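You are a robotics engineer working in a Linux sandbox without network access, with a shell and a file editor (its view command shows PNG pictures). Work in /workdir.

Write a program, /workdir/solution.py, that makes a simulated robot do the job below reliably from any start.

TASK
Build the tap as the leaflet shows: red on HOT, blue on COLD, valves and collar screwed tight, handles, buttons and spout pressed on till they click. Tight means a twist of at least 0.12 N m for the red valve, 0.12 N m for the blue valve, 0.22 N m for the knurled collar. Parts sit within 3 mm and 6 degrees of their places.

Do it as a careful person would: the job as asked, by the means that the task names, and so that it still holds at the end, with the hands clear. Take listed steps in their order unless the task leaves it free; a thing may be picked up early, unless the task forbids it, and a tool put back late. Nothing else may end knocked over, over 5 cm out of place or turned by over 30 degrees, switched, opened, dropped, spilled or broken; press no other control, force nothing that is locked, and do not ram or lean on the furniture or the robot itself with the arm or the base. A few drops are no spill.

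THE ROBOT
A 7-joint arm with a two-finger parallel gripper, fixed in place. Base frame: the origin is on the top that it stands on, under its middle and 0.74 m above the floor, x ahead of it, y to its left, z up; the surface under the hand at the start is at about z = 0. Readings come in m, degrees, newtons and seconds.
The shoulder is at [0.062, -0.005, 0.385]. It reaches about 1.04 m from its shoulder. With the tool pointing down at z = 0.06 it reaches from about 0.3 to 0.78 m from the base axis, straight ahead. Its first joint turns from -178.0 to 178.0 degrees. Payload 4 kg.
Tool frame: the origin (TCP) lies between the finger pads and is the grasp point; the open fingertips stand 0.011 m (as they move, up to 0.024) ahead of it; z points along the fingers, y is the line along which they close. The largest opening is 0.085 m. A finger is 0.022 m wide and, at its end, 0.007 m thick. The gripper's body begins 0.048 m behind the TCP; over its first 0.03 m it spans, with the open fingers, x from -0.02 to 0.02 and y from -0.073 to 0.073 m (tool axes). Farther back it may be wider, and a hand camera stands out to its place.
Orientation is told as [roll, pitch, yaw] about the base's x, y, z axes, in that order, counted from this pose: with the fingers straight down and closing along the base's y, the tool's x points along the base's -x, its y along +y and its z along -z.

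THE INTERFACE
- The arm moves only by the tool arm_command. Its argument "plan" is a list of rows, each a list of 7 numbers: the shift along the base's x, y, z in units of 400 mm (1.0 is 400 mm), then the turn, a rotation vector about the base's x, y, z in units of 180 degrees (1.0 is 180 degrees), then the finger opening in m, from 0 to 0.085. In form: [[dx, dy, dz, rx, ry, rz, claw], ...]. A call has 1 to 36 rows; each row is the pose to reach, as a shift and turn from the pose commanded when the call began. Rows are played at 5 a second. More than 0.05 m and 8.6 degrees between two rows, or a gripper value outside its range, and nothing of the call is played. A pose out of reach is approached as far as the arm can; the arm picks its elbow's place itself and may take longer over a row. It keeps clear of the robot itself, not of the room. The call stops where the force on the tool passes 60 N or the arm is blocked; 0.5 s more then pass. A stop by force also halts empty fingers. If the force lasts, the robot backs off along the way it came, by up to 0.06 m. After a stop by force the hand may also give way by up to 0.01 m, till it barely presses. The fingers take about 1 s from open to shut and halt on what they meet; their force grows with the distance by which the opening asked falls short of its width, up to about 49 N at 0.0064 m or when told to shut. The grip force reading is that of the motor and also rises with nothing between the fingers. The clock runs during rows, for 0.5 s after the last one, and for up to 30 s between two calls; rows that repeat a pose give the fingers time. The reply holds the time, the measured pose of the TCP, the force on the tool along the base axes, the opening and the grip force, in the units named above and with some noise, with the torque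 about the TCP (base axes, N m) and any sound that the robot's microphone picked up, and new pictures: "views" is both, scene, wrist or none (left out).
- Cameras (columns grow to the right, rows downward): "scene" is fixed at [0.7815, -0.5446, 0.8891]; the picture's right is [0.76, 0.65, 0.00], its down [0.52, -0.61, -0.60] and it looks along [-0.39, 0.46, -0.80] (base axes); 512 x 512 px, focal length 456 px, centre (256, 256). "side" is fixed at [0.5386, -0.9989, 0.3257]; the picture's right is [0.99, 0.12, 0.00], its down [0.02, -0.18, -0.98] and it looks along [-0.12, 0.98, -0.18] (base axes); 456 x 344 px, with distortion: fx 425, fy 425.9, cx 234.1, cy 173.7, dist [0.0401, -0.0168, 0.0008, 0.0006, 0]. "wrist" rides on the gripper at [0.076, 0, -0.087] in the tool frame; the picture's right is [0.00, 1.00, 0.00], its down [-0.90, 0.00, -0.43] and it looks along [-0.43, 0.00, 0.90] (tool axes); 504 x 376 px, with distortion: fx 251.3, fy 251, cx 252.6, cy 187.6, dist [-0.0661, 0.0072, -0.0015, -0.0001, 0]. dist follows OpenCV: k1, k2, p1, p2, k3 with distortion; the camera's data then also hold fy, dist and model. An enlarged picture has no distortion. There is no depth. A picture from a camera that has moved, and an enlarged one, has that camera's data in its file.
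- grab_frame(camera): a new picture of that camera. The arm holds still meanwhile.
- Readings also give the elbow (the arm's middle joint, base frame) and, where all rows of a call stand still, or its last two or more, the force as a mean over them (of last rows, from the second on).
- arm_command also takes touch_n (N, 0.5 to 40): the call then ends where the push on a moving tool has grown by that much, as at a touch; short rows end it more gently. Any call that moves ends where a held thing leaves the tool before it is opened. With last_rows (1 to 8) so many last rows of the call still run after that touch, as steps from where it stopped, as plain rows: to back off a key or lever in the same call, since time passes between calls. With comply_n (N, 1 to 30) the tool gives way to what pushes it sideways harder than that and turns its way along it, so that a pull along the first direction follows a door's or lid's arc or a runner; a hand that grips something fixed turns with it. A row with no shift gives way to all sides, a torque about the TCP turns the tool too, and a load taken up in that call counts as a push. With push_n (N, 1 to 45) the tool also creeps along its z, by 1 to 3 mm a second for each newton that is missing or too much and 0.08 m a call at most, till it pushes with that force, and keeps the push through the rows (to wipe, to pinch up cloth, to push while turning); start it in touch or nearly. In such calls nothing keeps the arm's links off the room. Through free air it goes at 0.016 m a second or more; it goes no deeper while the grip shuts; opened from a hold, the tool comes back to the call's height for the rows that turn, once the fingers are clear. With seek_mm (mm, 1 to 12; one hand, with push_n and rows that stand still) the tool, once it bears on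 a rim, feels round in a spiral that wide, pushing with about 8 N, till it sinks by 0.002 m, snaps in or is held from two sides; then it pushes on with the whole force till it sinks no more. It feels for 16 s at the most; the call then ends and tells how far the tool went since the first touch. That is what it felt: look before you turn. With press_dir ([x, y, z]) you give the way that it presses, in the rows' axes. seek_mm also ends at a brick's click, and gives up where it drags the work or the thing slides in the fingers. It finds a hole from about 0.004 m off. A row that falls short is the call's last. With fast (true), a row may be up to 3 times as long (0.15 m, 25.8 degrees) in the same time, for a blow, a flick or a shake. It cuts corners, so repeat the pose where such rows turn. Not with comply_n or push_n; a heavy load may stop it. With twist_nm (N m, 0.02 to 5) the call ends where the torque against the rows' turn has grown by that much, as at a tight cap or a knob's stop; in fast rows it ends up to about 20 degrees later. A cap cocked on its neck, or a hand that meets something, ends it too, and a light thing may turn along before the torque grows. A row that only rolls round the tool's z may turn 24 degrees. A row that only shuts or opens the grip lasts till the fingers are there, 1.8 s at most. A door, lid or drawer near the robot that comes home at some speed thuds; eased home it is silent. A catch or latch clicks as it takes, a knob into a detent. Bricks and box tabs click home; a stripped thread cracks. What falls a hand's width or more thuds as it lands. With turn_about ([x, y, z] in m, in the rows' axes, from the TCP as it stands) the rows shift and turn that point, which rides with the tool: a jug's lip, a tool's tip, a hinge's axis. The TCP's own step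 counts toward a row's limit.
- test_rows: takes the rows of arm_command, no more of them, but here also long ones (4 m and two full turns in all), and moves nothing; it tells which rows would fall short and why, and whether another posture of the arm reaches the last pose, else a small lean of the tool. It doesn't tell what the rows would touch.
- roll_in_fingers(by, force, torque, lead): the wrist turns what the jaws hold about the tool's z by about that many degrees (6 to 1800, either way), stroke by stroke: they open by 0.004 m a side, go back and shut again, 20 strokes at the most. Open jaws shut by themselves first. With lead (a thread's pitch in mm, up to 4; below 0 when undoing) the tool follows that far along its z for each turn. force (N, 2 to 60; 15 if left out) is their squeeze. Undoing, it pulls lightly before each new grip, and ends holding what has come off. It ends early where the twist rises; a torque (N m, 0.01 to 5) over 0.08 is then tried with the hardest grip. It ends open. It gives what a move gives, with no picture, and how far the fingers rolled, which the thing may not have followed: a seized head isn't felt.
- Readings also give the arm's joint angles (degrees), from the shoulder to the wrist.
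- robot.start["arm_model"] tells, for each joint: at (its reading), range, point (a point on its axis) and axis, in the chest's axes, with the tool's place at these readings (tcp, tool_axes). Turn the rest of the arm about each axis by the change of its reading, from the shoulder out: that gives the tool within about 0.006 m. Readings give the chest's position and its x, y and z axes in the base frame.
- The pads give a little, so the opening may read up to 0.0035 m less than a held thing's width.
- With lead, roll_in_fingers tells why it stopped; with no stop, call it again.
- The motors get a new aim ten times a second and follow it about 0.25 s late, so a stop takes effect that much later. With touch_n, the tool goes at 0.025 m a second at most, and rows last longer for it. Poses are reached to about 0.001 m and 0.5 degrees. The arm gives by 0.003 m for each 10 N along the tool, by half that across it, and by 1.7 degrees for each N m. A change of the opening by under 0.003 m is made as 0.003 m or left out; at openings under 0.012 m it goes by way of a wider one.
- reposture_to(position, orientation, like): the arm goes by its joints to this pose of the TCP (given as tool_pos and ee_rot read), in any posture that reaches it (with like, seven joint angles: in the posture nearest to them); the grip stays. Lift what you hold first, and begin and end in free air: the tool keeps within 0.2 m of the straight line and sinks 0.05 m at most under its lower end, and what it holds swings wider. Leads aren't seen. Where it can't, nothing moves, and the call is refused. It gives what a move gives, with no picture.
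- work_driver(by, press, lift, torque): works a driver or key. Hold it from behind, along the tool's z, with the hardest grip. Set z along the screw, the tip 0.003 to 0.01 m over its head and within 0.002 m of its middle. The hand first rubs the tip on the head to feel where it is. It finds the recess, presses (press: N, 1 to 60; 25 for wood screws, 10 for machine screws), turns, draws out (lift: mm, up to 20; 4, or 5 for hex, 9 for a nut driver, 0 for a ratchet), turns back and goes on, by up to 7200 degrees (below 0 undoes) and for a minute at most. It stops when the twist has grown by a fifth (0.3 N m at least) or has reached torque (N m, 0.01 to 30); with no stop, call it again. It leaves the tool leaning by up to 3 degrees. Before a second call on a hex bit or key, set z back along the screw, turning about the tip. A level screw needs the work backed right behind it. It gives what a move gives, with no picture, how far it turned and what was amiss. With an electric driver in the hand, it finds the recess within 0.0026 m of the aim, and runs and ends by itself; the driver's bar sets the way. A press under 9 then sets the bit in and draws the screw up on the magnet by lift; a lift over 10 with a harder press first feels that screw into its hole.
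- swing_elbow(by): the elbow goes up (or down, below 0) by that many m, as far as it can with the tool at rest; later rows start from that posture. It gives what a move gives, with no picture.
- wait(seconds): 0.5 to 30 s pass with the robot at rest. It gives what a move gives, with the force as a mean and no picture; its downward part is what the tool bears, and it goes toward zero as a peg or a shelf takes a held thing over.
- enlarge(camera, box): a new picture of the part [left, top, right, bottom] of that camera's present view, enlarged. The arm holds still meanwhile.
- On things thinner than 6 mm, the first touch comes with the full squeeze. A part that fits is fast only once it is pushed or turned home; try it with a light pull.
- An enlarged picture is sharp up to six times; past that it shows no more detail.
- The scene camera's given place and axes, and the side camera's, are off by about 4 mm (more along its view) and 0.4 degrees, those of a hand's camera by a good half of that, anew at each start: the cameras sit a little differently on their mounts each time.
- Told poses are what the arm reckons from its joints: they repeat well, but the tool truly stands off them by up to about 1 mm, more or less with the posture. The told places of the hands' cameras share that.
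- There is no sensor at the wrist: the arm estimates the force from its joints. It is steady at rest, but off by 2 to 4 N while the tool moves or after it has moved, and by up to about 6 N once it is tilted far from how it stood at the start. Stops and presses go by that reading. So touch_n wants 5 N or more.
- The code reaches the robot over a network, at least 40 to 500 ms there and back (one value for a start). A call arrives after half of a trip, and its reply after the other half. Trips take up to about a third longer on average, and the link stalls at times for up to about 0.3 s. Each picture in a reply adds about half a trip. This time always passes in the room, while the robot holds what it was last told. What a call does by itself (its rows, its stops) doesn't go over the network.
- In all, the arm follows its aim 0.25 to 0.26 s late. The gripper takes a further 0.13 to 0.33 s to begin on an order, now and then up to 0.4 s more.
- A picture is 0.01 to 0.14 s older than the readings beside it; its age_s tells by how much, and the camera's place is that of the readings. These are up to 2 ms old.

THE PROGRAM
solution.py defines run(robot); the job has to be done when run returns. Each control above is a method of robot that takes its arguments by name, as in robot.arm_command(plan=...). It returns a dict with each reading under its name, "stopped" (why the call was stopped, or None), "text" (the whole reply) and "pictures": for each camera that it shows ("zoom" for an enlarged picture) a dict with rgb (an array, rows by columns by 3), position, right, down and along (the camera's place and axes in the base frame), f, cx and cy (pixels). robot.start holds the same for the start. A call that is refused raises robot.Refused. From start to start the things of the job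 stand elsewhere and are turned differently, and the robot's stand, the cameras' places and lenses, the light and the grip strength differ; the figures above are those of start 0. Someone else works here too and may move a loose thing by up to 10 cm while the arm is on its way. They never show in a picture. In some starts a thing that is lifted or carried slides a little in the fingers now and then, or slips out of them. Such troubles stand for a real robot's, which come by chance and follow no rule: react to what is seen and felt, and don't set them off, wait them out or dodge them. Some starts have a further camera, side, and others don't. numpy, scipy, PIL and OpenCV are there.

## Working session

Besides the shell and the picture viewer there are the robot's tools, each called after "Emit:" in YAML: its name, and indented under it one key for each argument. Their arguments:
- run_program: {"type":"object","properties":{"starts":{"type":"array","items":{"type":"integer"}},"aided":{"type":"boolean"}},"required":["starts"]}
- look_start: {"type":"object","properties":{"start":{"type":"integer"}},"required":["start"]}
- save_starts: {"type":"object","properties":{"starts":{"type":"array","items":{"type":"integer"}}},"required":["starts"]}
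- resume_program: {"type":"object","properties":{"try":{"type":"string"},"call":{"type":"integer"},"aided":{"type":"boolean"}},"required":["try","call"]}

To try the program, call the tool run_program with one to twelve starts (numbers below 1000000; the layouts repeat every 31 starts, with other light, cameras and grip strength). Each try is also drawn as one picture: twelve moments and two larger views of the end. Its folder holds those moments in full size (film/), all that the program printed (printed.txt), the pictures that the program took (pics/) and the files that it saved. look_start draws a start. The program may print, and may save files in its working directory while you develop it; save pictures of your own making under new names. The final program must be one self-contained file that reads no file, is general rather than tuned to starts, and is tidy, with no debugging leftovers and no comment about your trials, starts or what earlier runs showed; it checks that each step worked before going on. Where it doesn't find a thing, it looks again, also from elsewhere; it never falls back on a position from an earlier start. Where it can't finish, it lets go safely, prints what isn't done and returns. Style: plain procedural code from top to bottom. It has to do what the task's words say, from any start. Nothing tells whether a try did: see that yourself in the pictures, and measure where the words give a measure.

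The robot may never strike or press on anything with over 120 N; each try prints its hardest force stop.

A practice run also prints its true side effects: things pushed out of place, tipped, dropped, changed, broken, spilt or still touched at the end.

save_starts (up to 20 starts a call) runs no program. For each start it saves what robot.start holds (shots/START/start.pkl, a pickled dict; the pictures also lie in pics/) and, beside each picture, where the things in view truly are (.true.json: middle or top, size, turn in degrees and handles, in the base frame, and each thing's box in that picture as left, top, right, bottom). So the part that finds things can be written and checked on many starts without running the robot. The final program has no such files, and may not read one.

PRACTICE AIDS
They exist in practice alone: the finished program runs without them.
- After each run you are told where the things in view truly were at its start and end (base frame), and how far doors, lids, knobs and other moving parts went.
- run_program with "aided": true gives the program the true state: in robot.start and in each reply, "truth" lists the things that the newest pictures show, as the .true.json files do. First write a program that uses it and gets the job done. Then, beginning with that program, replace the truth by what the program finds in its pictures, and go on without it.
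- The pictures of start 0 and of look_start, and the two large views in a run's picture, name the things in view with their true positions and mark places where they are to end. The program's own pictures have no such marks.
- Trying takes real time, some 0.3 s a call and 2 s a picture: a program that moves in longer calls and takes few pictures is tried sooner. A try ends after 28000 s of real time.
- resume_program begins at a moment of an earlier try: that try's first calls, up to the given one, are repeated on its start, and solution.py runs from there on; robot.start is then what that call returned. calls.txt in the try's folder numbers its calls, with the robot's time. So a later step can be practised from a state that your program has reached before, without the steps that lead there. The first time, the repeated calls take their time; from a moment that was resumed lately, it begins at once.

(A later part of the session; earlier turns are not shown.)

```bash
cd /workdir && ls && wc -l src/*.py && cat src/c_things.py
```

```text
__pycache__
dev
old
pics
runs
shots
solution.py
src
start0
  221 src/a_geo.py
  286 src/b_see.py
  106 src/c_things.py
  380 src/d_arm.py
  256 src/e_look.py
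  188 src/f_plan.py
  337 src/g_job.py
   43 src/h_run.py
 1817 total


# ---------------------------------------------------------------- things

ROUND = range(0, 360, 15)


def resting(mesh, tilt, yaw):
    """Pose of a mesh that is tipped by that much and rests with its middle over the origin."""
    pose = turn(Z, yaw) @ tilt @ shift(-middle_of(mesh))
    return shift(0, 0, -carry(pose, mesh['faces'])[..., 2].min()) @ pose


def new_thing(name, mesh, rough, paint, step, reach, rests):
    """step and reach tell how finely and how far round a patch of its paint a thing is looked for."""
    return SimpleNamespace(name=name, kind=name, mesh=mesh, rough=rough, paint=paint, step=step * MM, reach=reach * MM,
                           rests=rests, tumbles=[], points=surface_points(rough, min(step, 6) * MM), pose=None,
                           size=norm(np.ptp(mesh['faces'], axis=(0, 1))), last_seen=None, done=False)


def new_fixtures():
    board, rack, holder = wood_mesh(280, 100, 20), wood_mesh(120, 40, 16), wood_mesh(50, 50, 32)
    sheet, half_round = leaflet_mesh(), [turn(Z, yaw) for yaw in range(0, 180, 12)]
    return (new_thing('tap', joined(body_mesh(32), board), joined(body_mesh(10), board), BRASS, 7, 70, half_round),
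            new_thing('leaflet', sheet, sheet, PAPER, 8, 110, [turn(Z, yaw) for yaw in range(-32, 33, 4)]),
            new_thing('rack', rack, rack, WOOD, 5, 50, half_round),
            new_thing('holder', holder, holder, WOOD, 4, 30, half_round))


def waist(centre, width, depth, turns, across=X, cost=0, span=(0, 0)):
    """Places to grip, repeated round a part's axis.

    depth is how far the pads reach below the centre; span tells from where to where along the axis they can bear.
    """
    bearing = centre + Z * np.linspace(*span, 6)[:, None]
    return [SimpleNamespace(centre=carry(pose, centre) * MM, bearing=carry(pose, bearing) * MM, across=carry(pose, across),
                            width=width * MM, depth=depth * MM, cost=cost) for pose in (turn(Z, degrees) for degrees in turns)]


def ends(length, depth):
    """Places to grip a part that lies on its side from end to end."""
    return waist((0, 0, length / 2), length, depth, [0], Z, 1) + waist((0, 0, length / 2), length, depth, [0], -Z, 1)


def waists_of(kind):
    if kind == 'valve':
        return (waist((0, 0, 33), 27.7, 10, range(0, 360, 60), span=(-13, -3)) + ends(56, 5.5)
                + waist((0, 0, 33), 24, 10, range(30, 360, 60), span=(-13, -3))
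                + waist((0, 0, 45), 7.8, 9, range(0, 360, 30), cost=3, span=(-10, 10))
                + waist((0, 0, 7), 18.8, 9, range(0, 360, 30), cost=3, span=(-5, 10)))
    if kind == 'handle':
        return (waist((0, 0, 14), 58, 9, range(0, 360, 90)) + waist((0, 24, 14), 11.7, 8, range(0, 360, 90))
                + waist((0, 24, 14), 11.7, 8, range(0, 360, 90), -X))
    if kind == 'spout':
        along = [place for pose in map(spout_line, (40, 120, 150, 180, 210, 240)) for way in (1, -1)
                 for place in waist(pose[:3, 3] / MM, 22, 8, [0], way * pose[:3, 1], 4)]
        return (waist((0, -3, 106), 21, 15, [0]) + waist((0, -3, 106), 21, 15, [0], -X, 1)
                + waist((0, -4.8, 115), 21, 12, [0], X, 1) + waist((0, -4.8, 115), 21, 12, [0], -X, 2)
                + waist((0, 0, 75), 21, 8, ROUND, cost=3, span=(-10, 10)) + along)
    height, width, depth, span, length = {'shroud': (10, 37, 7, (-10, 4), 20), 'button': (10, 19, 4.5, (-4.5, 3.5), 16),
                                          'liner': (27, 32, 4.5, (-4, 4), 31.2), 'collar': (17, 42.8, 7.5, (-17, 6), 24.2)}[kind]
    return waist((0, 0, height), width, depth, ROUND, span=span) + ends(length, 4.5 if kind == 'button' else 7)


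def new_part(kind, paint, x):
    """landing is the height at which a part comes to rest on the tap, home that at which it is fast."""
    make, step, reach, period, tilts, landing, home = {
        'valve': (valve_mesh, 3, 33, 60, [(X, 90), (X, 0)], 55, 50),
        'shroud': (shroud_mesh, 2.5, 20, 15, [(X, 0), (X, 90), (X, 180)], 70, 70),
        'handle': (handle_mesh, 3, 33, 90, [(X, 0), (X, 180), (X, 27), (X, 153)], 94.8, 93),
        'button': (button_mesh, 2, 12, 15, [(X, 0), (X, 90), (X, 50), (X, 180)], 112, 110),
        'liner': (liner_mesh, 2.5, 20, 15, [(X, 0), (X, 82), (X, 180)], 79, 60),
        'collar': (collar_mesh, 2.5, 25, 15, [(X, 0), (X, 90), (X, 180)], 75.2, 70.5),
        'spout': (spout_mesh, 5, 90, 360, [(X, 3), (Y, 90), (Y, -90)], 57, 54)}[kind]
    mesh = make(paint, 32)
    solid = valve_mesh(paint, 32, 0) if kind == 'valve' else mesh
    rests = [[resting(solid, turn(axis, tilt), yaw) for yaw in range(0, 360 if tilt % 180 else period, 15)]
             for axis, tilt in tilts]
    if kind == 'spout':
        rests[0] = [shift(0, 0, 4 * MM) @ rest for rest in rests[0]]
    name = {RED: 'red ', BLUE: 'blue '}.get(paint, '') + kind + {-90: ' on HOT', 0: '', 90: ' on COLD'}[x]
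    part = new_thing(name, mesh, make(paint, 12), paint, step, reach, rests[0])
    part.kind, part.solid, part.period, part.tumbles = kind, solid, period, sum(rests[1:], [])
    part.x, part.landing, part.home = x * MM, landing * MM, home * MM
    part.spins = {'handle': (0, 90, 180, 270), 'button': (0, 180) if paint == RED else (0,), 'spout': (0,)}.get(kind, ROUND)
    part.waists = waists_of(kind)
    return part


def new_parts():
    """The parts in the order of the leaflet."""
    return [new_part(*part) for part in (
        ('valve', RED, -90), ('valve', BLUE, 90), ('shroud', BRASS, -90), ('shroud', BRASS, 90),
        ('handle', RED, -90), ('handle', BLUE, 90), ('button', RED, -90), ('button', BLUE, 90),
        ('liner', WHITE, 0), ('collar', BRASS, 0), ('spout', BRASS, 0))]


def attitudes(part):
    """Poses of a part with its middle at the origin, turned every way in steps of about 20 degrees."""
    return [turn(Z, yaw) @ turn(X, tilt) @ turn(Z, spin) @ shift(-middle_of(part.mesh)) for tilt in range(0, 181, 18)
            for yaw in np.linspace(0, 360, max(round(18 * math.sin(math.radians(tilt))), 1), endpoint=False)
            for spin in np.linspace(0, part.period, round(part.period / 22), endpoint=False)]


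def centre_of(thing, pose=None):
    return carry(thing.pose if pose is None else pose, middle_of(thing.mesh))
```

```bash
cd /workdir && cat src/f_plan.py
```

```text
# ---------------------------------------------------------------- choosing grips

LIFT = 0.055


def grips(part, pose):
    """Ways to hold a part that rests in that pose: a cost, the tool's pose and the waist."""
    for place in part.waists:
        across = pose[:3, :3] @ place.across
        if abs(across[2]) > 0.4:
            continue
        down = unit(across[2] * across - Z)
        level = shift(carry(pose, place.centre))
        level[:3, :3] = np.c_[np.cross(across, down), across, down]
        for tilt in (0, 15, -15, 30, -30, 45, -45, 60):
            sine, cosine = abs(math.sin(math.radians(tilt))), math.cos(math.radians(tilt))
            half = min(22 * MM, place.depth / (sine + 1e-9)) / 2
            on_pad = (np.sign(tilt) * (half - 11 * MM), 0, fingertip(place.width) - (place.depth - half * sine) / cosine)
            leaning = turn(Y, tilt) @ shift(-np.array(on_pad))
            for aside, up in itertools.product((0, 4, -4, 7, -7), (0, 0.45)):
                tool = level @ shift(aside * MM, 0, -up * place.depth) @ leaning
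                x, _, z = carry(inverse(tool) @ pose, place.bearing).T
                if np.minimum(11 * MM - abs(x), fingertip(place.width) - z).max() > 2.5 * MM:
                    yield place.cost + (aside / 4) ** 2 + 3 * up, tool, place


def way_off(part, tool):
    """The direction in which the open hand leaves a part. A finger under the spout's arch cannot go straight up."""
    return -tool[:3, 2] if part.kind == 'spout' else Z


def tightness(gap):
    return 5 * (1 - gap / (8 * MM)) ** 2


def finger_room(tool, joints, width, rise, own, others, way=Z):
    """Cost of coming along a line to a pose between things and shutting the fingers there, and the best opening."""
    shut = arm_boxes(joints, width)
    most = clearance(tool, shut, others, 8 * MM) if headroom(tool, shut) > MM else 0
    points, best = np.concatenate([own, others]), (MM, None)
    for spare in (16 * MM, 10 * MM, 6 * MM):
        gap, boxes = min(most, spare / 2), arm_boxes(joints, width + spare)
        for distance in (0, 0.012, 0.03, rise):
            if gap > best[0]:
                gap = clearance(shift(distance * way) @ tool, boxes, points, gap)
        if gap > best[0]:
            best = (gap, width + spare)
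    if best[1] and has_way_out(shift(rise * way) @ tool, joints, others):
        return tightness(best[0]), best[1]
    return math.inf, None


def stack_top(part):
    """Height of the column that a part goes on, with what is on it already."""
    below = [other for other in now.parts if other.done and other.x == part.x]
    return max([0.07 if part.x else 0.082] + [other.home + other.mesh['faces'][..., 2].max() for other in below])


def seats(part):
    """The poses in which a part may come to rest on the tap, and how far over them it hovers first."""
    poses = [now.tap.pose @ shift(part.x, 0, part.landing) @ turn(Z, spin) for spin in part.spins]
    return poses, stack_top(part) + 0.03 - part.landing


def choose_put(part, hold, width, targets, rise, start, others):
    """The best of some poses to put a part in that is held in this way, and its cost."""
    def judge(option):
        target, tool, joints = option
        fall = np.clip(1.5 * MM - headroom(tool, arm_boxes(joints, width)), 0, 8 * MM)
        target, tool = lifted(target, fall), lifted(tool, fall)
        cost, opening = finger_room(tool, joints, width, rise, carry(target, part.points), others, way_off(part, tool))
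        return cost + fall / (4 * MM), SimpleNamespace(target=target, joints=joints, opening=opening, rise=rise)

    options = []
    for target in targets:
        tool = target @ inverse(hold)
        cost, joints = awkwardness(tool, rise, start) if tool[2, 2] < -0.4 else (math.inf, None)
        options.append((cost, (target, tool, joints)))
    return cheapest(options, judge, 1)


def choose_grip(part, pose, targets_for, others):
    """The best grip on a part in that pose that also lets it be put in one of the poses from targets_for."""
    def judge(option):
        tool, place, joints = option
        if clearance(tool, arm_boxes(joints, place.width + 3 * MM), own, MM) == 0:
            return math.inf, None
        cost, opening = finger_room(tool, joints, place.width, LIFT, own, others)
        hold = inverse(tool) @ pose
        if opening:
            cost += choose_put(part, hold, place.width, *targets_for(tool, place), joints, others)[0]
        return cost, SimpleNamespace(hold=hold, width=place.width, joints=joints, opening=opening)

    own, options = carry(pose, part.points), []
    for extra, tool, place in grips(part, pose):
        cost, joints = awkwardness(tool, LIFT, now.joints)
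        options.append((cost + extra, (tool, place, joints)))
    return cheapest(options, judge, 1.5)[1]


def grip_for_seat(part, pose, others):
    on_tap, rise = seats(part)
    return choose_grip(part, pose, lambda _, place: (on_tap if norm(place.centre[:2]) < 5 * MM else [], rise), others)


def can_grip(part, pose, others):
    return choose_grip(part, pose, lambda *_: ([pose], LIFT), others) is not None


def free_spots(part, others):
    """A few places on the table with room all round, in easy reach and away from its edges."""
    offsets = np.array(list(itertools.product(np.arange(-0.5, 0.51, 0.025), np.arange(-0.3, 0.2, 0.025), [0])))
    spots, others = carry(now.tap.pose, offsets) * (1, 1, 0), others[::3]
    room = np.array([(norm(others[:, :2] - spot[:2]) - 0.7 * np.minimum(others[:, 2], 0.15)).min() for spot in spots])
    costs = (5 * abs(norm((spots - SHOULDER)[:, :2]) - 0.52) + norm(spots - centre_of(part)) + 2 * norm(offsets)
             + 10 * np.maximum(0.2 - spots[:, 0], 0) + 60 * np.maximum(0.035 + part.size / 2 - room, 0))
    for _ in range(3):
        spot = spots[np.argmin(costs)]
        costs[norm(spots - spot) < 0.1] = math.inf
        yield spot


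def table_poses(part, pose, spot, across=X, tilt=None):
    """Poses at a spot in which to put a part down: as it lies in that pose, or tipped about the fingers' line."""
    change = 0 if tilt is None else angle_between(pose[:3, 2], Z) - tilt
    for way in (1, -1):
        attitude = turn(across, way * change) @ shift(-pose[:3, 3]) @ pose
        if tilt is None or abs(angle_between(attitude[:3, 2], Z) - tilt) < 12:
            first = resting(part.solid, attitude, 0)
            return [shift(spot) @ turn(Z, yaw) @ first for yaw in ROUND]
    return []


def plan_pick(part):
    """A grip that takes a part to the tap or else to a free spot, where it lies more upright or can be gripped better."""
    def righted(tool, _=None):
        return table_poses(part, part.pose, spot, tool[:3, 1], 0 if tilt < 105 else tilt - 103), LIFT

    others, tilt = obstacles(part), angle_between(part.pose[:3, 2], Z)
    grip, part.detour = grip_for_seat(part, part.pose, others), []
    if grip or not can_grip(part, part.pose, others):
        return grip
    for spot in free_spots(part, others):
        grip = part.kind not in ('valve', 'spout') and choose_grip(part, part.pose, righted, others)
        if grip:
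            part.detour = righted(part.pose @ inverse(grip.hold))[0]
            return grip
        poses = table_poses(part, part.pose, spot)
        part.detour = [pose for pose in poses[::2] if grip_for_seat(part, pose, others)] or poses
        grip = choose_grip(part, part.pose, lambda *_: (part.detour, LIFT), others)
        if grip:
            return grip
    return None


def slides_for(part, others):
    """Shifts over the table by which a part runs into nothing, with costs: best is where it can then be gripped."""
    own, tree = carry(part.pose, part.points)[::4], KDTree(others)
    for slide in np.concatenate([0.05 * circle(16), 0.1 * circle(16)]):
        rooms = [tree.query(own + share * slide)[0].min() for share in (0, 0.05, 0.1, 0.2, 0.4, 0.6, 0.8, 1)]
        if min(rooms) > min(rooms[0] - MM, 5 * MM):
            pose = shift(slide) @ part.pose
            yield (10 * norm(centre_of(part, pose) - centre_of(now.tap)) + 20 * norm(slide) - 300 * min(rooms[-1], 0.04)
                   + (0 if can_grip(part, pose, others) else 20)), slide


def plan_drag(part):
    """Where to set the shut fingertips on a part, in which posture, and how to draw it to where it has more room."""
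    def judge(option):
        tool, joints, slide = option
        start, end = lifted(tool, LIFT), shift(slide) @ tool
        way = [start, lifted(tool, 0.02), lifted(tool, -3 * MM), shift(slide / 2) @ tool, end, lifted(end, LIFT)]
        boxes = arm_boxes(joints, 0)
        if headroom(tool, boxes) < 8 * MM or not all(map(postures, way)):
            return math.inf, None
        gap = min(clearance(pose, boxes, others, 8 * MM) for pose in way)
        return tightness(gap) if gap > MM and has_way_out(start, joints, others) else math.inf, option

    own, others, options = carry(part.pose, part.points), obstacles(part), []
    top, slides = own[own[:, 2] > own[:, 2].max() - 2 * MM].mean(0), list(slides_for(part, others))
    for side, tilt, spin in itertools.product(ROUND, (0, 20, 40, 55), (0, 90, 180, 270)):
        tool = hand_pose(top, side, tilt) @ turn(Z, spin)
        tool = tool @ shift(*np.sign(tool[2, :2].round(2)) * (11 * MM, 7 * MM), -fingertip(0))
        cost, joints = awkwardness(tool, LIFT, now.joints)
        options += [(cost + more, (tool, joints, slide)) for more, slide in slides]
    return cheapest(options, judge)[1]
```

```bash
cd /workdir && cat src/g_job.py src/h_run.py
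```

```text
# ---------------------------------------------------------------- handling a part

def with_letter(view, part, pose):
    """A button's pose with x along its letter's right; other parts keep theirs."""
    if part.kind != 'button':
        return pose
    degrees, sureness = letter_turn(view, pose, part.paint)
    return pose @ turn(Z, wrapped(degrees, 360 / len(part.spins))) if sureness > 0.5 else pose


def lose(part, reason):
    part.last_seen, part.pose = now.tool[:3, 3] if now.held else centre_of(part), None
    now.held = None
    raise Mishap(reason)


def close_views(part, pose, border):
    """Close views of a part. The wrist camera sees the spout edge on, so for that the scene camera looks too."""
    cameras = ('wrist', 'scene') if part.kind == 'spout' else ('wrist',)
    return [look(camera, centre_of(part, pose), part.size + border) for camera in cameras]


def look_again(part):
    """Measure a loose part from close by."""
    views = close_views(part, part.pose, 0.04)
    score, pose = examine(views, part, [part.pose], 0.012)
    if score < LIKE_ENOUGH:
        lose(part, 'it is not where it was')
    part.pose = with_letter(views[0], part, pose)


def reach_down(tool):
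    move(tool, step=0.005, touch_n=12)
    if miss(tool) > 3 * MM:
        move(lifted(tool, LIFT))
        raise Mishap('the fingers met something on the way down')


def drag_clear(part):
    """Draw a part that has no room for the fingers away from what stands round it."""
    tool, joints, slide = plan_drag(part) or (None, None, None)
    if tool is None:
        lose(part, 'there is no room to grip it')
    set_fingers(0)
    travel(lifted(tool, LIFT), joints)
    settle(lifted(tool, 0.01))
    move(lifted(tool, -6 * MM), step=2 * MM, touch_n=6)
    move(lifted(now.aim, -2.5 * MM))
    move(shift(slide) @ now.aim, step=4 * MM, touch_n=20)
    move(lifted(now.aim, LIFT), step=0.02)
    pin_down(part, centre_of(part) + slide)


def pick_up(part):
    for _ in range(4):
        grip, planned = plan_pick(part), part.pose
        if not grip:
            return drag_clear(part)
        spread_fingers(grip.opening)
        travel(lifted(part.pose @ inverse(grip.hold), LIFT), grip.joints)
        look_again(part)
        if part.kind == 'button':
            grip.hold = grip.hold @ turn(Z, heading((inverse(planned) @ part.pose)[:, 0]))
        tool, others = part.pose @ inverse(grip.hold), obstacles(part)
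        targets = (part.detour, LIFT) if part.detour else seats(part)
        opening = finger_room(tool, now.joints, grip.width, LIFT, carry(part.pose, part.points), others)[1]
        if (opening and miss(lifted(tool, LIFT)) < 0.012
                and choose_put(part, grip.hold, grip.width, *targets, now.joints, others)[1]):
            break
    else:
        raise Mishap('no grip suits it')
    set_fingers(opening)
    settle(lifted(tool, 0.03))
    reach_down(tool)
    set_fingers(0)
    if not -5 * MM < now.width - grip.width < 2.5 * MM:
        set_fingers(opening)
        move(lifted(tool, LIFT))
        raise Mishap('the fingers did not close on it')
    now.held, now.hold, now.held_width, now.tries, now.clicked = part, inverse(now.tool) @ part.pose, now.width, 0, False
    now.hold[1, 3] = grip.hold[1, 3]
    move(lifted(tool, LIFT), step=0.02)


def check_hold(part):
    if now.width < 3 * MM:
        lose(part, 'it slipped out of the fingers')


def measure_hold(part, more_views=()):
    """See how the part truly sits between the fingers. Returns whether it could be made out."""
    def fitted(pose, play):
        play = [3 * MM] * 3 + [3] * 3 if part.kind == 'spout' else play
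        return fit([*views, *more_views], part.mesh, pose, play, 2 * MM, now.tool, other_meshes(part))

    check_hold(part)
    expected = now.tool @ now.hold
    views = close_views(part, expected, 0.02)
    pose, edges = fitted(expected, [2 * MM, 0.3 * MM, MM, 1, 2, 1])
    if edges < 0.6:
        pads = carry(now.tool, (0, 0, fingertip(now.width) - 8 * MM))
        turned_poses = [turn_about(pads, now.tool[:3, 1], degrees) @ expected for degrees in range(-40, 41, 5)]
        slides = grid(1.5 * MM, 0.014)[:, [0, 2, 1]] @ now.tool[:3, :3].T
        slid = search(views, part.rough, turned_poses, part.step / 2, slides)[0][1]
        slid = refined(views, part, slid)[1] if part.kind == 'spout' else slid
        slid, found = fitted(slid, [3 * MM, 0.3 * MM, 3 * MM, 1, 6, 2])
        pose, edges = (slid, found) if found > edges + 0.03 else (pose, edges)
    if edges > 0.35:
        now.hold = inverse(now.tool) @ with_letter(views[0], part, pose)
    return edges > 0.35


def column_in(view, part):
    """The tap's pose, corrected by where this view shows the column that a part goes on."""
    below = [other for other in now.parts if other.done and other.x == part.x]
    stack = joined(column_mesh(part.x / MM, 32), *[placed(other.mesh, inverse(now.tap.pose) @ other.pose) for other in below])
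    pose, edges = fit([view], stack, now.tap.pose, [MM, MM, 0.1 * MM, 0, 0, 0], 1.5 * MM, others=other_meshes(now.tap, *below))
    return pose if edges > 0.3 else now.tap.pose


def let_go(part, opening, rise):
    """Ease off, open the fingers and lift the hand."""
    ease_off()
    part.pose, now.held = now.tool @ now.hold, None
    set_fingers(opening)
    move(shift(rise * way_off(part, now.aim)) @ now.aim, step=0.02)


def put_on_table(part):
    """Put the held part down on a free spot: as planned, else upright, else as it lay."""
    def choices():
        yield part.detour
        for spot in free_spots(part, others):
            if part.kind not in ('valve', 'spout'):
                yield table_poses(part, now.tool @ now.hold, spot, now.tool[:3, 1], 0)
            yield table_poses(part, part.pose, spot)

    check_hold(part)
    others = obstacles()
    puts = (choose_put(part, now.hold, now.held_width, targets, LIFT, now.joints, others)[1] for targets in choices())
    put = next(filter(None, puts), None)
    if not put:
        raise Mishap('there is no room to put it down')
    travel(lifted(put.target, LIFT) @ inverse(now.hold), put.joints)
    measure_hold(part)
    tool = put.target @ inverse(now.hold)
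    move(lifted(tool, 0.015))
    move(lifted(tool, -4 * MM), step=2 * MM, touch_n=6)
    check_hold(part)
    let_go(part, put.opening, LIFT)
    part.last_seen, part.pose = centre_of(part), None


def press_home(deep_enough=-math.inf):
    """Push harder and harder on what the hand bears on, till it clicks or the hand is that low."""
    for force in (30, 45, 45, None):
        if force:
            push_down(force)
        else:
            move(lifted(now.aim, -3 * MM), step=MM, touch_n=12)
        if now.clicked or now.tool[2, 3] < deep_enough:
            return True
    return False


def line_up(part, put):
    """Hover over the column till the wrist camera shows the part right above it. Returns the tool's pose to go to."""
    travel(lifted(put.target, put.rise) @ inverse(now.hold), put.joints)
    for _ in range(3):
        view = look('wrist', carry(now.tap.pose, (part.x, 0, stack_top(part) - 0.005)), 0.085)
        if not measure_hold(part, [view]):
            raise Mishap('it cannot be made out between the fingers')
        target = column_in(view, part) @ inverse(now.tap.pose) @ put.target
        tool = target @ inverse(now.hold)
        put.opening = finger_room(tool, now.joints, now.held_width, put.rise, carry(target, part.points), obstacles(),
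                                  way_off(part, tool))[1]
        if miss(lifted(tool, put.rise)) > 0.02 or not put.opening:
            break
        if miss(lifted(tool, put.rise)) < 4 * MM:
            return tool
        move(lifted(tool, put.rise))
    raise Mishap('it sits differently in the fingers')


def put_on_tap(part, put):
    """Lower the held part on to its column. A button is only set down, for it must click with one even push.

    The spout is pressed home at once, in the grip, which may slide down it meanwhile.
    """
    tool = line_up(part, put)
    settle(lifted(tool, put.rise - 0.026))
    move(lifted(tool, 0.5 * MM if part.kind == 'button' else -3 * MM), step=2 * MM, touch_n=10)
    check_hold(part)
    if now.tool[2, 3] - tool[2, 3] > 2.5 * MM:
        push_down(12, seek_mm=4)
    if now.tool[2, 3] - tool[2, 3] > 2.5 * MM:
        move(lifted(tool, put.rise), step=0.02)
        raise Mishap('it does not go on')
    if part.kind == 'spout':
        press_home()
        now.hold = inverse(now.tool) @ lifted(put.target, part.home - part.landing)
    let_go(part, put.opening, max(put.rise, 0.045))


def deliver(part):
    """Take the held part to the tap or, where this grip will not do, to the table."""
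    check_hold(part)
    now.tries += 1
    put = choose_put(part, now.hold, now.held_width, *seats(part), now.joints, obstacles())[1]
    if put and now.tries <= 3 and not part.detour:
        put_on_tap(part, put)
    else:
        put_on_table(part)
        pin_down(part, part.last_seen)


def stand_over(part, turned_by=0):
    """Bring the open hand upright over a part on the tap."""
    spread_fingers(max(now.opening, 0.05))
    above = carry(now.tap.pose, (part.x, 0, carry(part.pose, part.points)[:, 2].max() + 0.05))
    turns = np.arange(-180, 180, 15)
    go_to_any([hand_pose(above, heading(now.tool[:, 0]) + turned_by + more) for more in turns], abs(turns) / 100)


def inspect(part):
    """Measure how a part sits on its column."""
    views = close_views(part, lifted(part.pose, -0.01), 0.05)
    tap = column_in(views[0], part)
    spins = range(0, 60, 15) if part.kind == 'valve' else [0]
    guesses = [lifted(part.pose, rise) @ turn(Z, spin) for spin in spins for rise in (0, 3 * MM, -3 * MM)]
    score, pose = best_first(likeness(views, part, guess, [MM, MM, 2 * MM, 2, 2, 5], 2 * MM) for guess in guesses)[0]
    if score > LIKE_ENOUGH:
        part.pose = now.tap.pose @ inverse(tap) @ with_letter(views[0], part, pose)
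    return score > LIKE_ENOUGH


def sits(part, height):
    """Whether a part stands on its column, rightly turned and no higher than that."""
    if part.pose is None or now.held:
        return False
    pose = inverse(now.tap.pose @ shift(part.x, 0, 0)) @ part.pose
    twist = abs(wrapped(heading(pose[:, 0]), 360 / len(part.spins))) if part.spins is not ROUND else 0
    return (norm(pose[:2, 3]) < 2.5 * MM and part.home - 6 * MM < pose[2, 3] < height
            and angle_between(pose[:3, 2], Z) < 6 and twist < 4)


def seen_to_sit(part, height):
    """Look at a part on the tap, and in doubt from other sides too."""
    seen = False
    for turned_by in (0, 60, 60):
        stand_over(part, turned_by)
        if inspect(part):
            seen = True
            if sits(part, height):
                return True
    if not seen:
        lose(part, 'it is not on its column')
    return False


def screw_tight(part):
    width, tips, torque = (0.0277, 23 * MM, 0.35) if part.kind == 'valve' else (0.043, 10 * MM, 0.45)
    set_fingers(width + 0.016)
    tool = hand_pose(carry(now.tap.pose, (part.x, 0, 0)), heading(now.aim[:, 0]))
    tool[2, 3] = part.pose[2, 3] + tips + fingertip(width)
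    settle(lifted(tool, 0.025))
    reach_down(tool)
    stops = 0
    for _ in range(8):
        command('roll_in_fingers', by=90 if stops else 720, force=30, torque=torque, lead=1.5)
        now.opening = now.width
        stops = stops + 1 if 'twist' in (now.stop or '') else 0
        if stops == 2:
            break
    part.pose = lifted(part.pose, now.tool[2, 3] - tool[2, 3])
    move(lifted(now.aim, 0.06))
    return stops == 2


def press_on(part):
    """Press on a part with the fingertips. The liner is home without a click."""
    opening = 0.021 if part.kind == 'liner' else 0
    set_fingers(opening)
    top = part.home + part.mesh['faces'][..., 2].max()
    tool = hand_pose(carry(now.tap.pose, (part.x, 0, top + fingertip(opening))), heading(now.aim[:, 0]))
    settle(lifted(tool, part.landing - part.home + 0.005))
    home = press_home(tool[2, 3] + 1.5 * MM if part.kind == 'liner' else -math.inf)
    part.pose = lifted(part.pose, now.tap.pose[2, 3] + part.home + now.tool[2, 3] - tool[2, 3] - part.pose[2, 3])
    move(lifted(now.aim, 0.06))
    return home


def fasten(part):
    """Returns whether the part was felt or heard to be fast."""
    if part.kind in ('valve', 'collar'):
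        return screw_tight(part)
    if part.kind in ('handle', 'button', 'liner'):
        return press_on(part)
    return part.kind == 'shroud' or now.clicked


def fetch(part):
    """Pick a part up and put it on the tap, or first on a better spot."""
    if not now.held:
        pick_up(part)
    if now.held:
        deliver(part)


def install(part):
    """Do one step of the leaflet, trying again after each mishap."""
    mishaps, now.repeats = [], 0
    for _ in range(24):
        if now.repeats > 7:
            break
        try:
            if part.pose is None:
                back_off()
                spread_fingers(0.085)
                find_again(part)
            if not sits(part, part.landing + 3 * MM) or part.kind == 'spout' and not now.clicked:
                fetch(part)
            if part.pose is None or not on_column(part, carry(part.pose, 0.03 * Z)):
                continue
            if not seen_to_sit(part, part.landing + 3 * MM):
                raise Mishap('it does not sit right')
            if not fasten(part) or not seen_to_sit(part, part.home + 2.8 * MM):
                raise Mishap('it is not home')
            spin = heading((inverse(now.tap.pose) @ part.pose)[:, 0])
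            part.pose, part.done = now.tap.pose @ shift(part.x, 0, part.home) @ turn(Z, spin), True
            return
        except Mishap as mishap:
            print(f'{part.name}: {mishap}')
            now.repeats = mishaps.count(str(mishap))
            mishaps.append(str(mishap))


# ---------------------------------------------------------------- the job

def begin(robot):
    now.robot, now.clicked, now.held, now.hold, now.opening = robot, False, None, None, 0.085
    take_readings(robot.start)
    now.aim, now.aim_weight, now.repeats, now.dice = now.tool, 2, 0, np.random.default_rng(0)
    now.cameras = {name: new_camera(name, robot.start['pictures'][name]) for name in ('scene', 'wrist')}
    now.tap, now.leaflet, now.rack, now.holder = new_fixtures()
    now.parts = new_parts()
    now.things = [now.tap, now.leaflet, now.rack, now.holder, *now.parts]


def build():
    for part in now.parts:
        install(part)
        if not part.done:
            break


def withdraw():
    """Set down what is still held and take the hand up and away."""
    if now.held:
        try:
            put_on_table(now.held)
        except Mishap:
            if now.held:
                move(lifted(now.aim, -now.tool[2, 3]), step=0.01, touch_n=6)
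                let_go(now.held, now.width + 0.016, LIFT)
    back_off()


def run(robot):
    begin(robot)
    for stage in (get_to_know_the_table, build, withdraw):
        try:
            if stage is not build or now.tap.pose is not None:
                stage()
        except Mishap as mishap:
            print(mishap)
    missing = [part.name for part in now.parts if not part.done]
    print('Not done: ' + ', '.join(missing) if missing else 'The tap is built.')
```

```bash
cd /workdir && cat src/e_look.py
```

```text
# ---------------------------------------------------------------- finding

LIKE_ENOUGH = 0.45


def new_camera(name, picture):
    pose = camera_pose(picture)
    return SimpleNamespace(
        mount=inverse(now.tool) @ pose if name == 'wrist' else pose, fix=np.eye(4), grey=common_colour(picture['rgb']),
        lens=np.array([[picture['f'], 0, picture['cx']], [0, picture['f'], picture['cy']], [0, 0, 1]]),
        distortion=np.array(picture.get('dist', np.zeros(5))), size=np.array(picture['rgb'].shape[1::-1], float))


def look(name, point=None, window=0.0):
    """A new view through a camera: all of it, or a window of that height round a point."""
    camera = now.cameras[name]
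    middle = half = camera.size / 2
    if point is not None:
        pose = (now.tool if name == 'wrist' else np.eye(4)) @ camera.mount @ camera.fix
        local = np.maximum(carry(inverse(pose), point), (-1, -1, 0.02))
        half = half * np.clip(window * camera.lens[0, 0] * norm(local) / local[2] ** 2 / camera.size[1], 1 / 6, 1)
        middle = cv2.projectPoints(local, np.zeros(3), np.zeros(3), camera.lens, camera.distortion)[0].ravel()
        middle = np.clip(middle, half, camera.size - half)
    box = np.clip([middle - half, middle + half], 0, camera.size).ravel()
    picture = now.robot.enlarge(camera=name, box=box.tolist())['pictures']['zoom']
    boxes = arm_boxes(now.joints, now.width)[:9 if name == 'wrist' else None] / MM
    arm = placed(joined(*[block(*box.T, PLAIN) for box in boxes]), now.tool)
    view = new_view(picture, camera_pose(picture) @ camera.fix, camera.grey, arm)
    view.camera = name
    hide(view, arm, 2)
    return view


def other_meshes(*left_out):
    meshes = [placed(thing.rough, thing.pose) for thing in known_things(*left_out)]
    if now.held and all(now.held is not thing for thing in left_out):
        meshes.append(placed(now.held.rough, now.tool @ now.hold))
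    return meshes


def on_table(points):
    if now.tap.pose is None:
        return norm(points) < 1.1
    return (abs(carry(inverse(now.tap.pose), points)[:, :2]) < (0.65, 0.42)).all(1)


def likeness(views, thing, pose, play, start, axes=np.eye(4)):
    """Fit a thing near that pose. Returns how like the pictures it is, from 0 to 1, and the fitted pose."""
    others = other_meshes(thing)
    pose, edges = fit(views, thing.mesh, pose, play, start, axes, others)
    return min(edges, colour_match(views[0], placed(thing.mesh, pose), others) + 0.15), pose


def examine(views, thing, poses, reach):
    """The best fit for a thing that rests within reach of one of these poses, and its likeness."""
    pose = best_match(views, thing, poses, thing.step / 2, reach)[1]
    poses = [turn_about(centre_of(thing, pose), Z, yaw) @ pose for yaw in (0, -3, 3, -6, 6)]
    pose = best_match(views, thing, poses, thing.step / 3, 2 * thing.step)[1]
    tip = {'valve': 5, 'spout': 2, 'tap': 0.1, 'leaflet': 0.1}.get(thing.kind, 1.5)
    return likeness(views, thing, pose, [4 * MM, 4 * MM, 1.5 * MM, tip, tip, 4], thing.step)


def close_looks(view, thing, rests):
    """Close views of the likeliest places for a thing in a wide view, each with the poses to try there."""
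    if thing.kind == 'leaflet':
        places = carry(now.tap.pose, [(x, y, 0) for x in (-0.2, 0, 0.2) for y in (0.2, 0.4)])
    else:
        places = blobs(view, thing.paint, centre_of(thing, rests[0])[2], thing.step, 0.8 * thing.reach, on_table)
    matches = best_first(best_match([view], thing, [shift(*place[:2], 0) @ rest for rest in rests], thing.step, thing.reach)
                         for place in places[:40])
    tried = [centre_of(other) for other in known_things() if other.size < 0.1]
    for score, pose in matches[:6]:
        centre = centre_of(thing, pose)
        if score > 0.2 and all(norm(centre - place) > 0.012 for place in tried):
            tried.append(centre)
            yield (look(view.camera, centre, thing.size + 0.025),
                   [shift(*centre[:2], 0) @ rest for rest in rests] if thing.size < 0.1 else [pose])


def without_known(view, spared=()):
    for mesh in other_meshes():
        hide(view, mesh, 1, spared)
    return view


def find_in(camera, wanted):
    """Look for things in a camera's whole view, and make sure of each in a close view."""
    view = without_known(look(camera))
    for thing in wanted:
        facing = turn(Z, heading(now.tap.pose[:, 0]) if thing.kind == 'leaflet' else 0)
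        for close, poses in close_looks(view, thing, [facing @ rest for rest in thing.rests]):
            score, pose = examine([close], thing, poses, 4 * thing.step)
            if score > LIKE_ENOUGH:
                thing.pose = pose
                hide(view, placed(thing.rough, pose), 1)
                break


def view_from_above(point, distance, earlier=()):
    """Take the wrist camera to where it has a free view down on a point, and another one than it had earlier."""
    mount, points, poses, costs = now.cameras['wrist'].mount, obstacles(), [], []
    for side, tilt in itertools.product(range(-180, 180, 30), (0, 15, 30, 45, 60)):
        tool = hand_pose(point, heading(point - SHOULDER) + side, tilt) @ shift(-carry(mount, distance * Z))
        seen = carry(inverse(tool @ mount), points)
        blocked = ((norm(seen[:, :2]) < 0.02) & (seen[:, 2] < distance - 0.03)).any()
        alike = any(angle_between((tool @ mount)[:3, 2], point - view.pose[:3, 3]) < 32 for view in earlier)
        poses.append(tool)
        costs.append(abs(side) / 90 + 4 * blocked + 8 * alike)
    go_to_any(poses, costs)


def lookouts(hint=None):
    """Move the arm over more and more of the table, and name the cameras to look through meanwhile."""
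    yield 'scene'
    places = [(carry(now.tap.pose, (x, y, 0)), 0.42) for y in (0.12, -0.2) for x in (0, -0.33, 0.33)]
    if hint is not None:
        places = sorted(places + [(hint * (1, 1, 0), 0.34)], key=lambda place: norm(place[0] - hint))
    for index, (place, distance) in enumerate(places):
        try:
            view_from_above(place, distance)
        except Mishap:
            continue
        yield from ('wrist', 'scene') if index % 2 == 0 else ('wrist',)


def find(wanted):
    for camera in lookouts():
        find_in(camera, [thing for thing in wanted if thing.pose is None])
        if all(thing.pose is not None for thing in wanted):
            break


def on_column(part, point):
    """Whether a point is at or over the top of the column that a part goes on."""
    x, y, z = carry(inverse(now.tap.pose), point)
    return math.hypot(x - part.x, y) < 0.04 and z > 0.06


def within_column(part, pose):
    """Whether a pose would have a part lower on its column than it can get."""
    x, y, z = carry(inverse(now.tap.pose), centre_of(part, pose))
    return math.hypot(x - part.x, y) < 0.02 and z < part.home + middle_of(part.mesh)[2] - 5 * MM and part.kind != 'spout'


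def refined(views, part, pose):
    """Likeness and pose of a part that is roughly in that pose in some views."""
    for degrees in (9, 6, 4):
        poses = [turn_about(centre_of(part, pose), axis, degrees) @ pose for axis in (0 * X, X, -X, Y, -Y, Z, -Z)]
        pose = search(views, part.rough, poses, part.step / 2, grid(part.step / 2, part.step, part.step))[0][1]
    return likeness(views, part, pose, [3 * MM] * 3 + [6] * 3, part.step)


def pin_down(part, point):
    """Measure from two sides a part that lies near a point in any way at all, if it is there."""
    part.pose, part.last_seen, views, reach = None, point, [], 0.015 + part.size / 4
    spread_fingers(0.085)
    poses = [shift(point) @ attitude for attitude in attitudes(part)]
    for rise in (0, reach):
        view_from_above(point, 0.2 + part.size, views)
        view = look('wrist', point, part.size + 0.07)
        views.append(view if on_column(part, point) else without_known(view, (WOOD, PLAIN)))
        matches = search(views, part.rough, poses, part.step, grid(part.step, reach, rise))
        poses = [pose for _, pose in matches if not within_column(part, pose)][:50]
    fits = [examine(views, part, [shift(*point[:2], 0) @ rest for rest in part.rests + part.tumbles], reach)]
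    while poses and len(fits) < 6:
        fits.append(refined(views, part, poses[0]))
        poses = [pose for pose in poses if angle_between(pose[:3, 2], poses[0][:3, 2]) > 25
                 or part.kind == 'spout' and angle_between(pose[:3, 0], poses[0][:3, 0]) > 25]
    for score, pose in best_first(fits):
        if score > LIKE_ENOUGH and carry(pose, part.points)[:, 2].min() > -5 * MM and not within_column(part, pose):
            part.pose = pose
            break


def find_again(part):
    """Look for a part that was dropped or moved; first on its column, if that is where it was last."""
    if part.last_seen is not None and on_column(part, part.last_seen):
        pin_down(part, carry(now.tap.pose @ shift(part.x, 0, part.landing), middle_of(part.mesh)))
    for camera in lookouts(part.last_seen) if part.pose is None else ():
        sightings = []
        for close, poses in close_looks(without_known(look(camera), (WOOD, PLAIN)), part, part.rests + part.tumbles):
            sightings.append(best_match([without_known(close, (WOOD, PLAIN))], part, poses, part.step / 2, 4 * part.step))
            if sightings[-1][0] > 0.5:
                break
        for score, pose in best_first(sightings)[:2]:
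            if score > 0.25 and part.pose is None:
                pin_down(part, centre_of(part, pose))
        if part.pose is not None:
            break
    if part.pose is None:
        raise Mishap('it was not found')


def find_tap():
    """Find the tap in the scene camera's view and tell its HOT side by the labels; the arm makes way if need be."""
    tap, labels = now.tap, labels_mesh()
    for side in (None, 0, -60, 60):
        if side is not None:
            move(lifted(now.tool, max(0.4 - now.tool[2, 3], 0)))
            swing(np.array([side, -5, 0, 95, 0, 90, 0]))
        tap.pose = None
        find_in('scene', [tap])
        if tap.pose is not None:
            view = look('scene', centre_of(tap), 0.3)
            ways = [tap.pose, tap.pose @ turn(Z, 180)]
            inks = [ink_share(view, placed(labels, pose)) for pose in ways]
            if max(inks) > 2 * min(inks) + 0.03:
                tap.pose = ways[np.argmax(inks)]
                return
    tap.pose = None
    raise Mishap('the tap was not found')


def correct_camera(views, play, sway, start):
    """Fit the tap and the camera's mount together."""
    told = views[0].pose
    body = body_mesh(32) if views[0].camera == 'wrist' else now.tap.mesh
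    now.tap.pose, edges = fit(views, body, now.tap.pose, play, start, others=other_meshes(now.tap), sway=sway)
    camera = now.cameras[views[0].camera]
    camera.fix = camera.fix @ inverse(told) @ views[0].pose
    return edges


def measure_tap():
    """Look at the tap from all round, to learn its place and how the cameras truly sit."""
    tap, views = now.tap, []
    tap.pose = shift(*tap.pose[:2, 3], 0) @ turn(Z, heading(tap.pose[:, 0]))
    set_fingers(0.085)
    outwards = heading(tap.pose[:3, 3] - SHOULDER)
    for side, tilt in ((-120, 0), (0, 0), (120, 0), (60, -30)):
        options = list(itertools.product((0, -20, 20, -40, 40), (0.16, 0.2, 0.25)))
        go_to_any([hand_pose(carry(tap.pose, (0, 0, 0.06)), outwards + side + more, tilt) @ shift(0, 0, 0.06 - height)
                   for more, height in options], [abs(more) / 10 + 30 * height for more, height in options])
        if not views:
            tap.pose = best_match([look('wrist')], tap, [tap.pose], 1.5 * MM, 0.025)[1]
        views += [look('wrist', carry(tap.pose, (x, 0, 0.05)), 0.085) for x in (-0.09, 0, 0.09)]
    if correct_camera(views, [5 * MM, 5 * MM, 0.3 * MM, 0.03, 0.03, 1], [3 * MM] * 3 + [0.4] * 3, 3 * MM) < 0.3:
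        raise Mishap('the tap does not look as it should')
    views = [look('scene', carry(tap.pose, (x, 0, 0.03)), 0.18) for x in (-0.07, 0.07)]
    correct_camera(views, [0] * 6, [6 * MM] * 3 + [0.4] * 3, 8 * MM)


def get_to_know_the_table():
    find_tap()
    find([now.leaflet])
    measure_tap()
    score, pose = examine([look('scene')], now.leaflet, [now.leaflet.pose], 0.03) if now.leaflet.pose is not None else (0, None)
    if score > LIKE_ENOUGH:
        now.leaflet.pose = pose
    order = ['spout', 'rack', 'handle', 'collar', 'shroud', 'valve', 'button', 'liner']
    wanted = sorted([thing for thing in now.things if thing.kind in order], key=lambda thing: order.index(thing.kind))
    find(wanted)
    if wanted[0].pose is not None:
        now.holder.pose = shift(*wanted[0].pose[:2, 3], 0) @ turn(Z, heading(wanted[0].pose[:, 0]))
```

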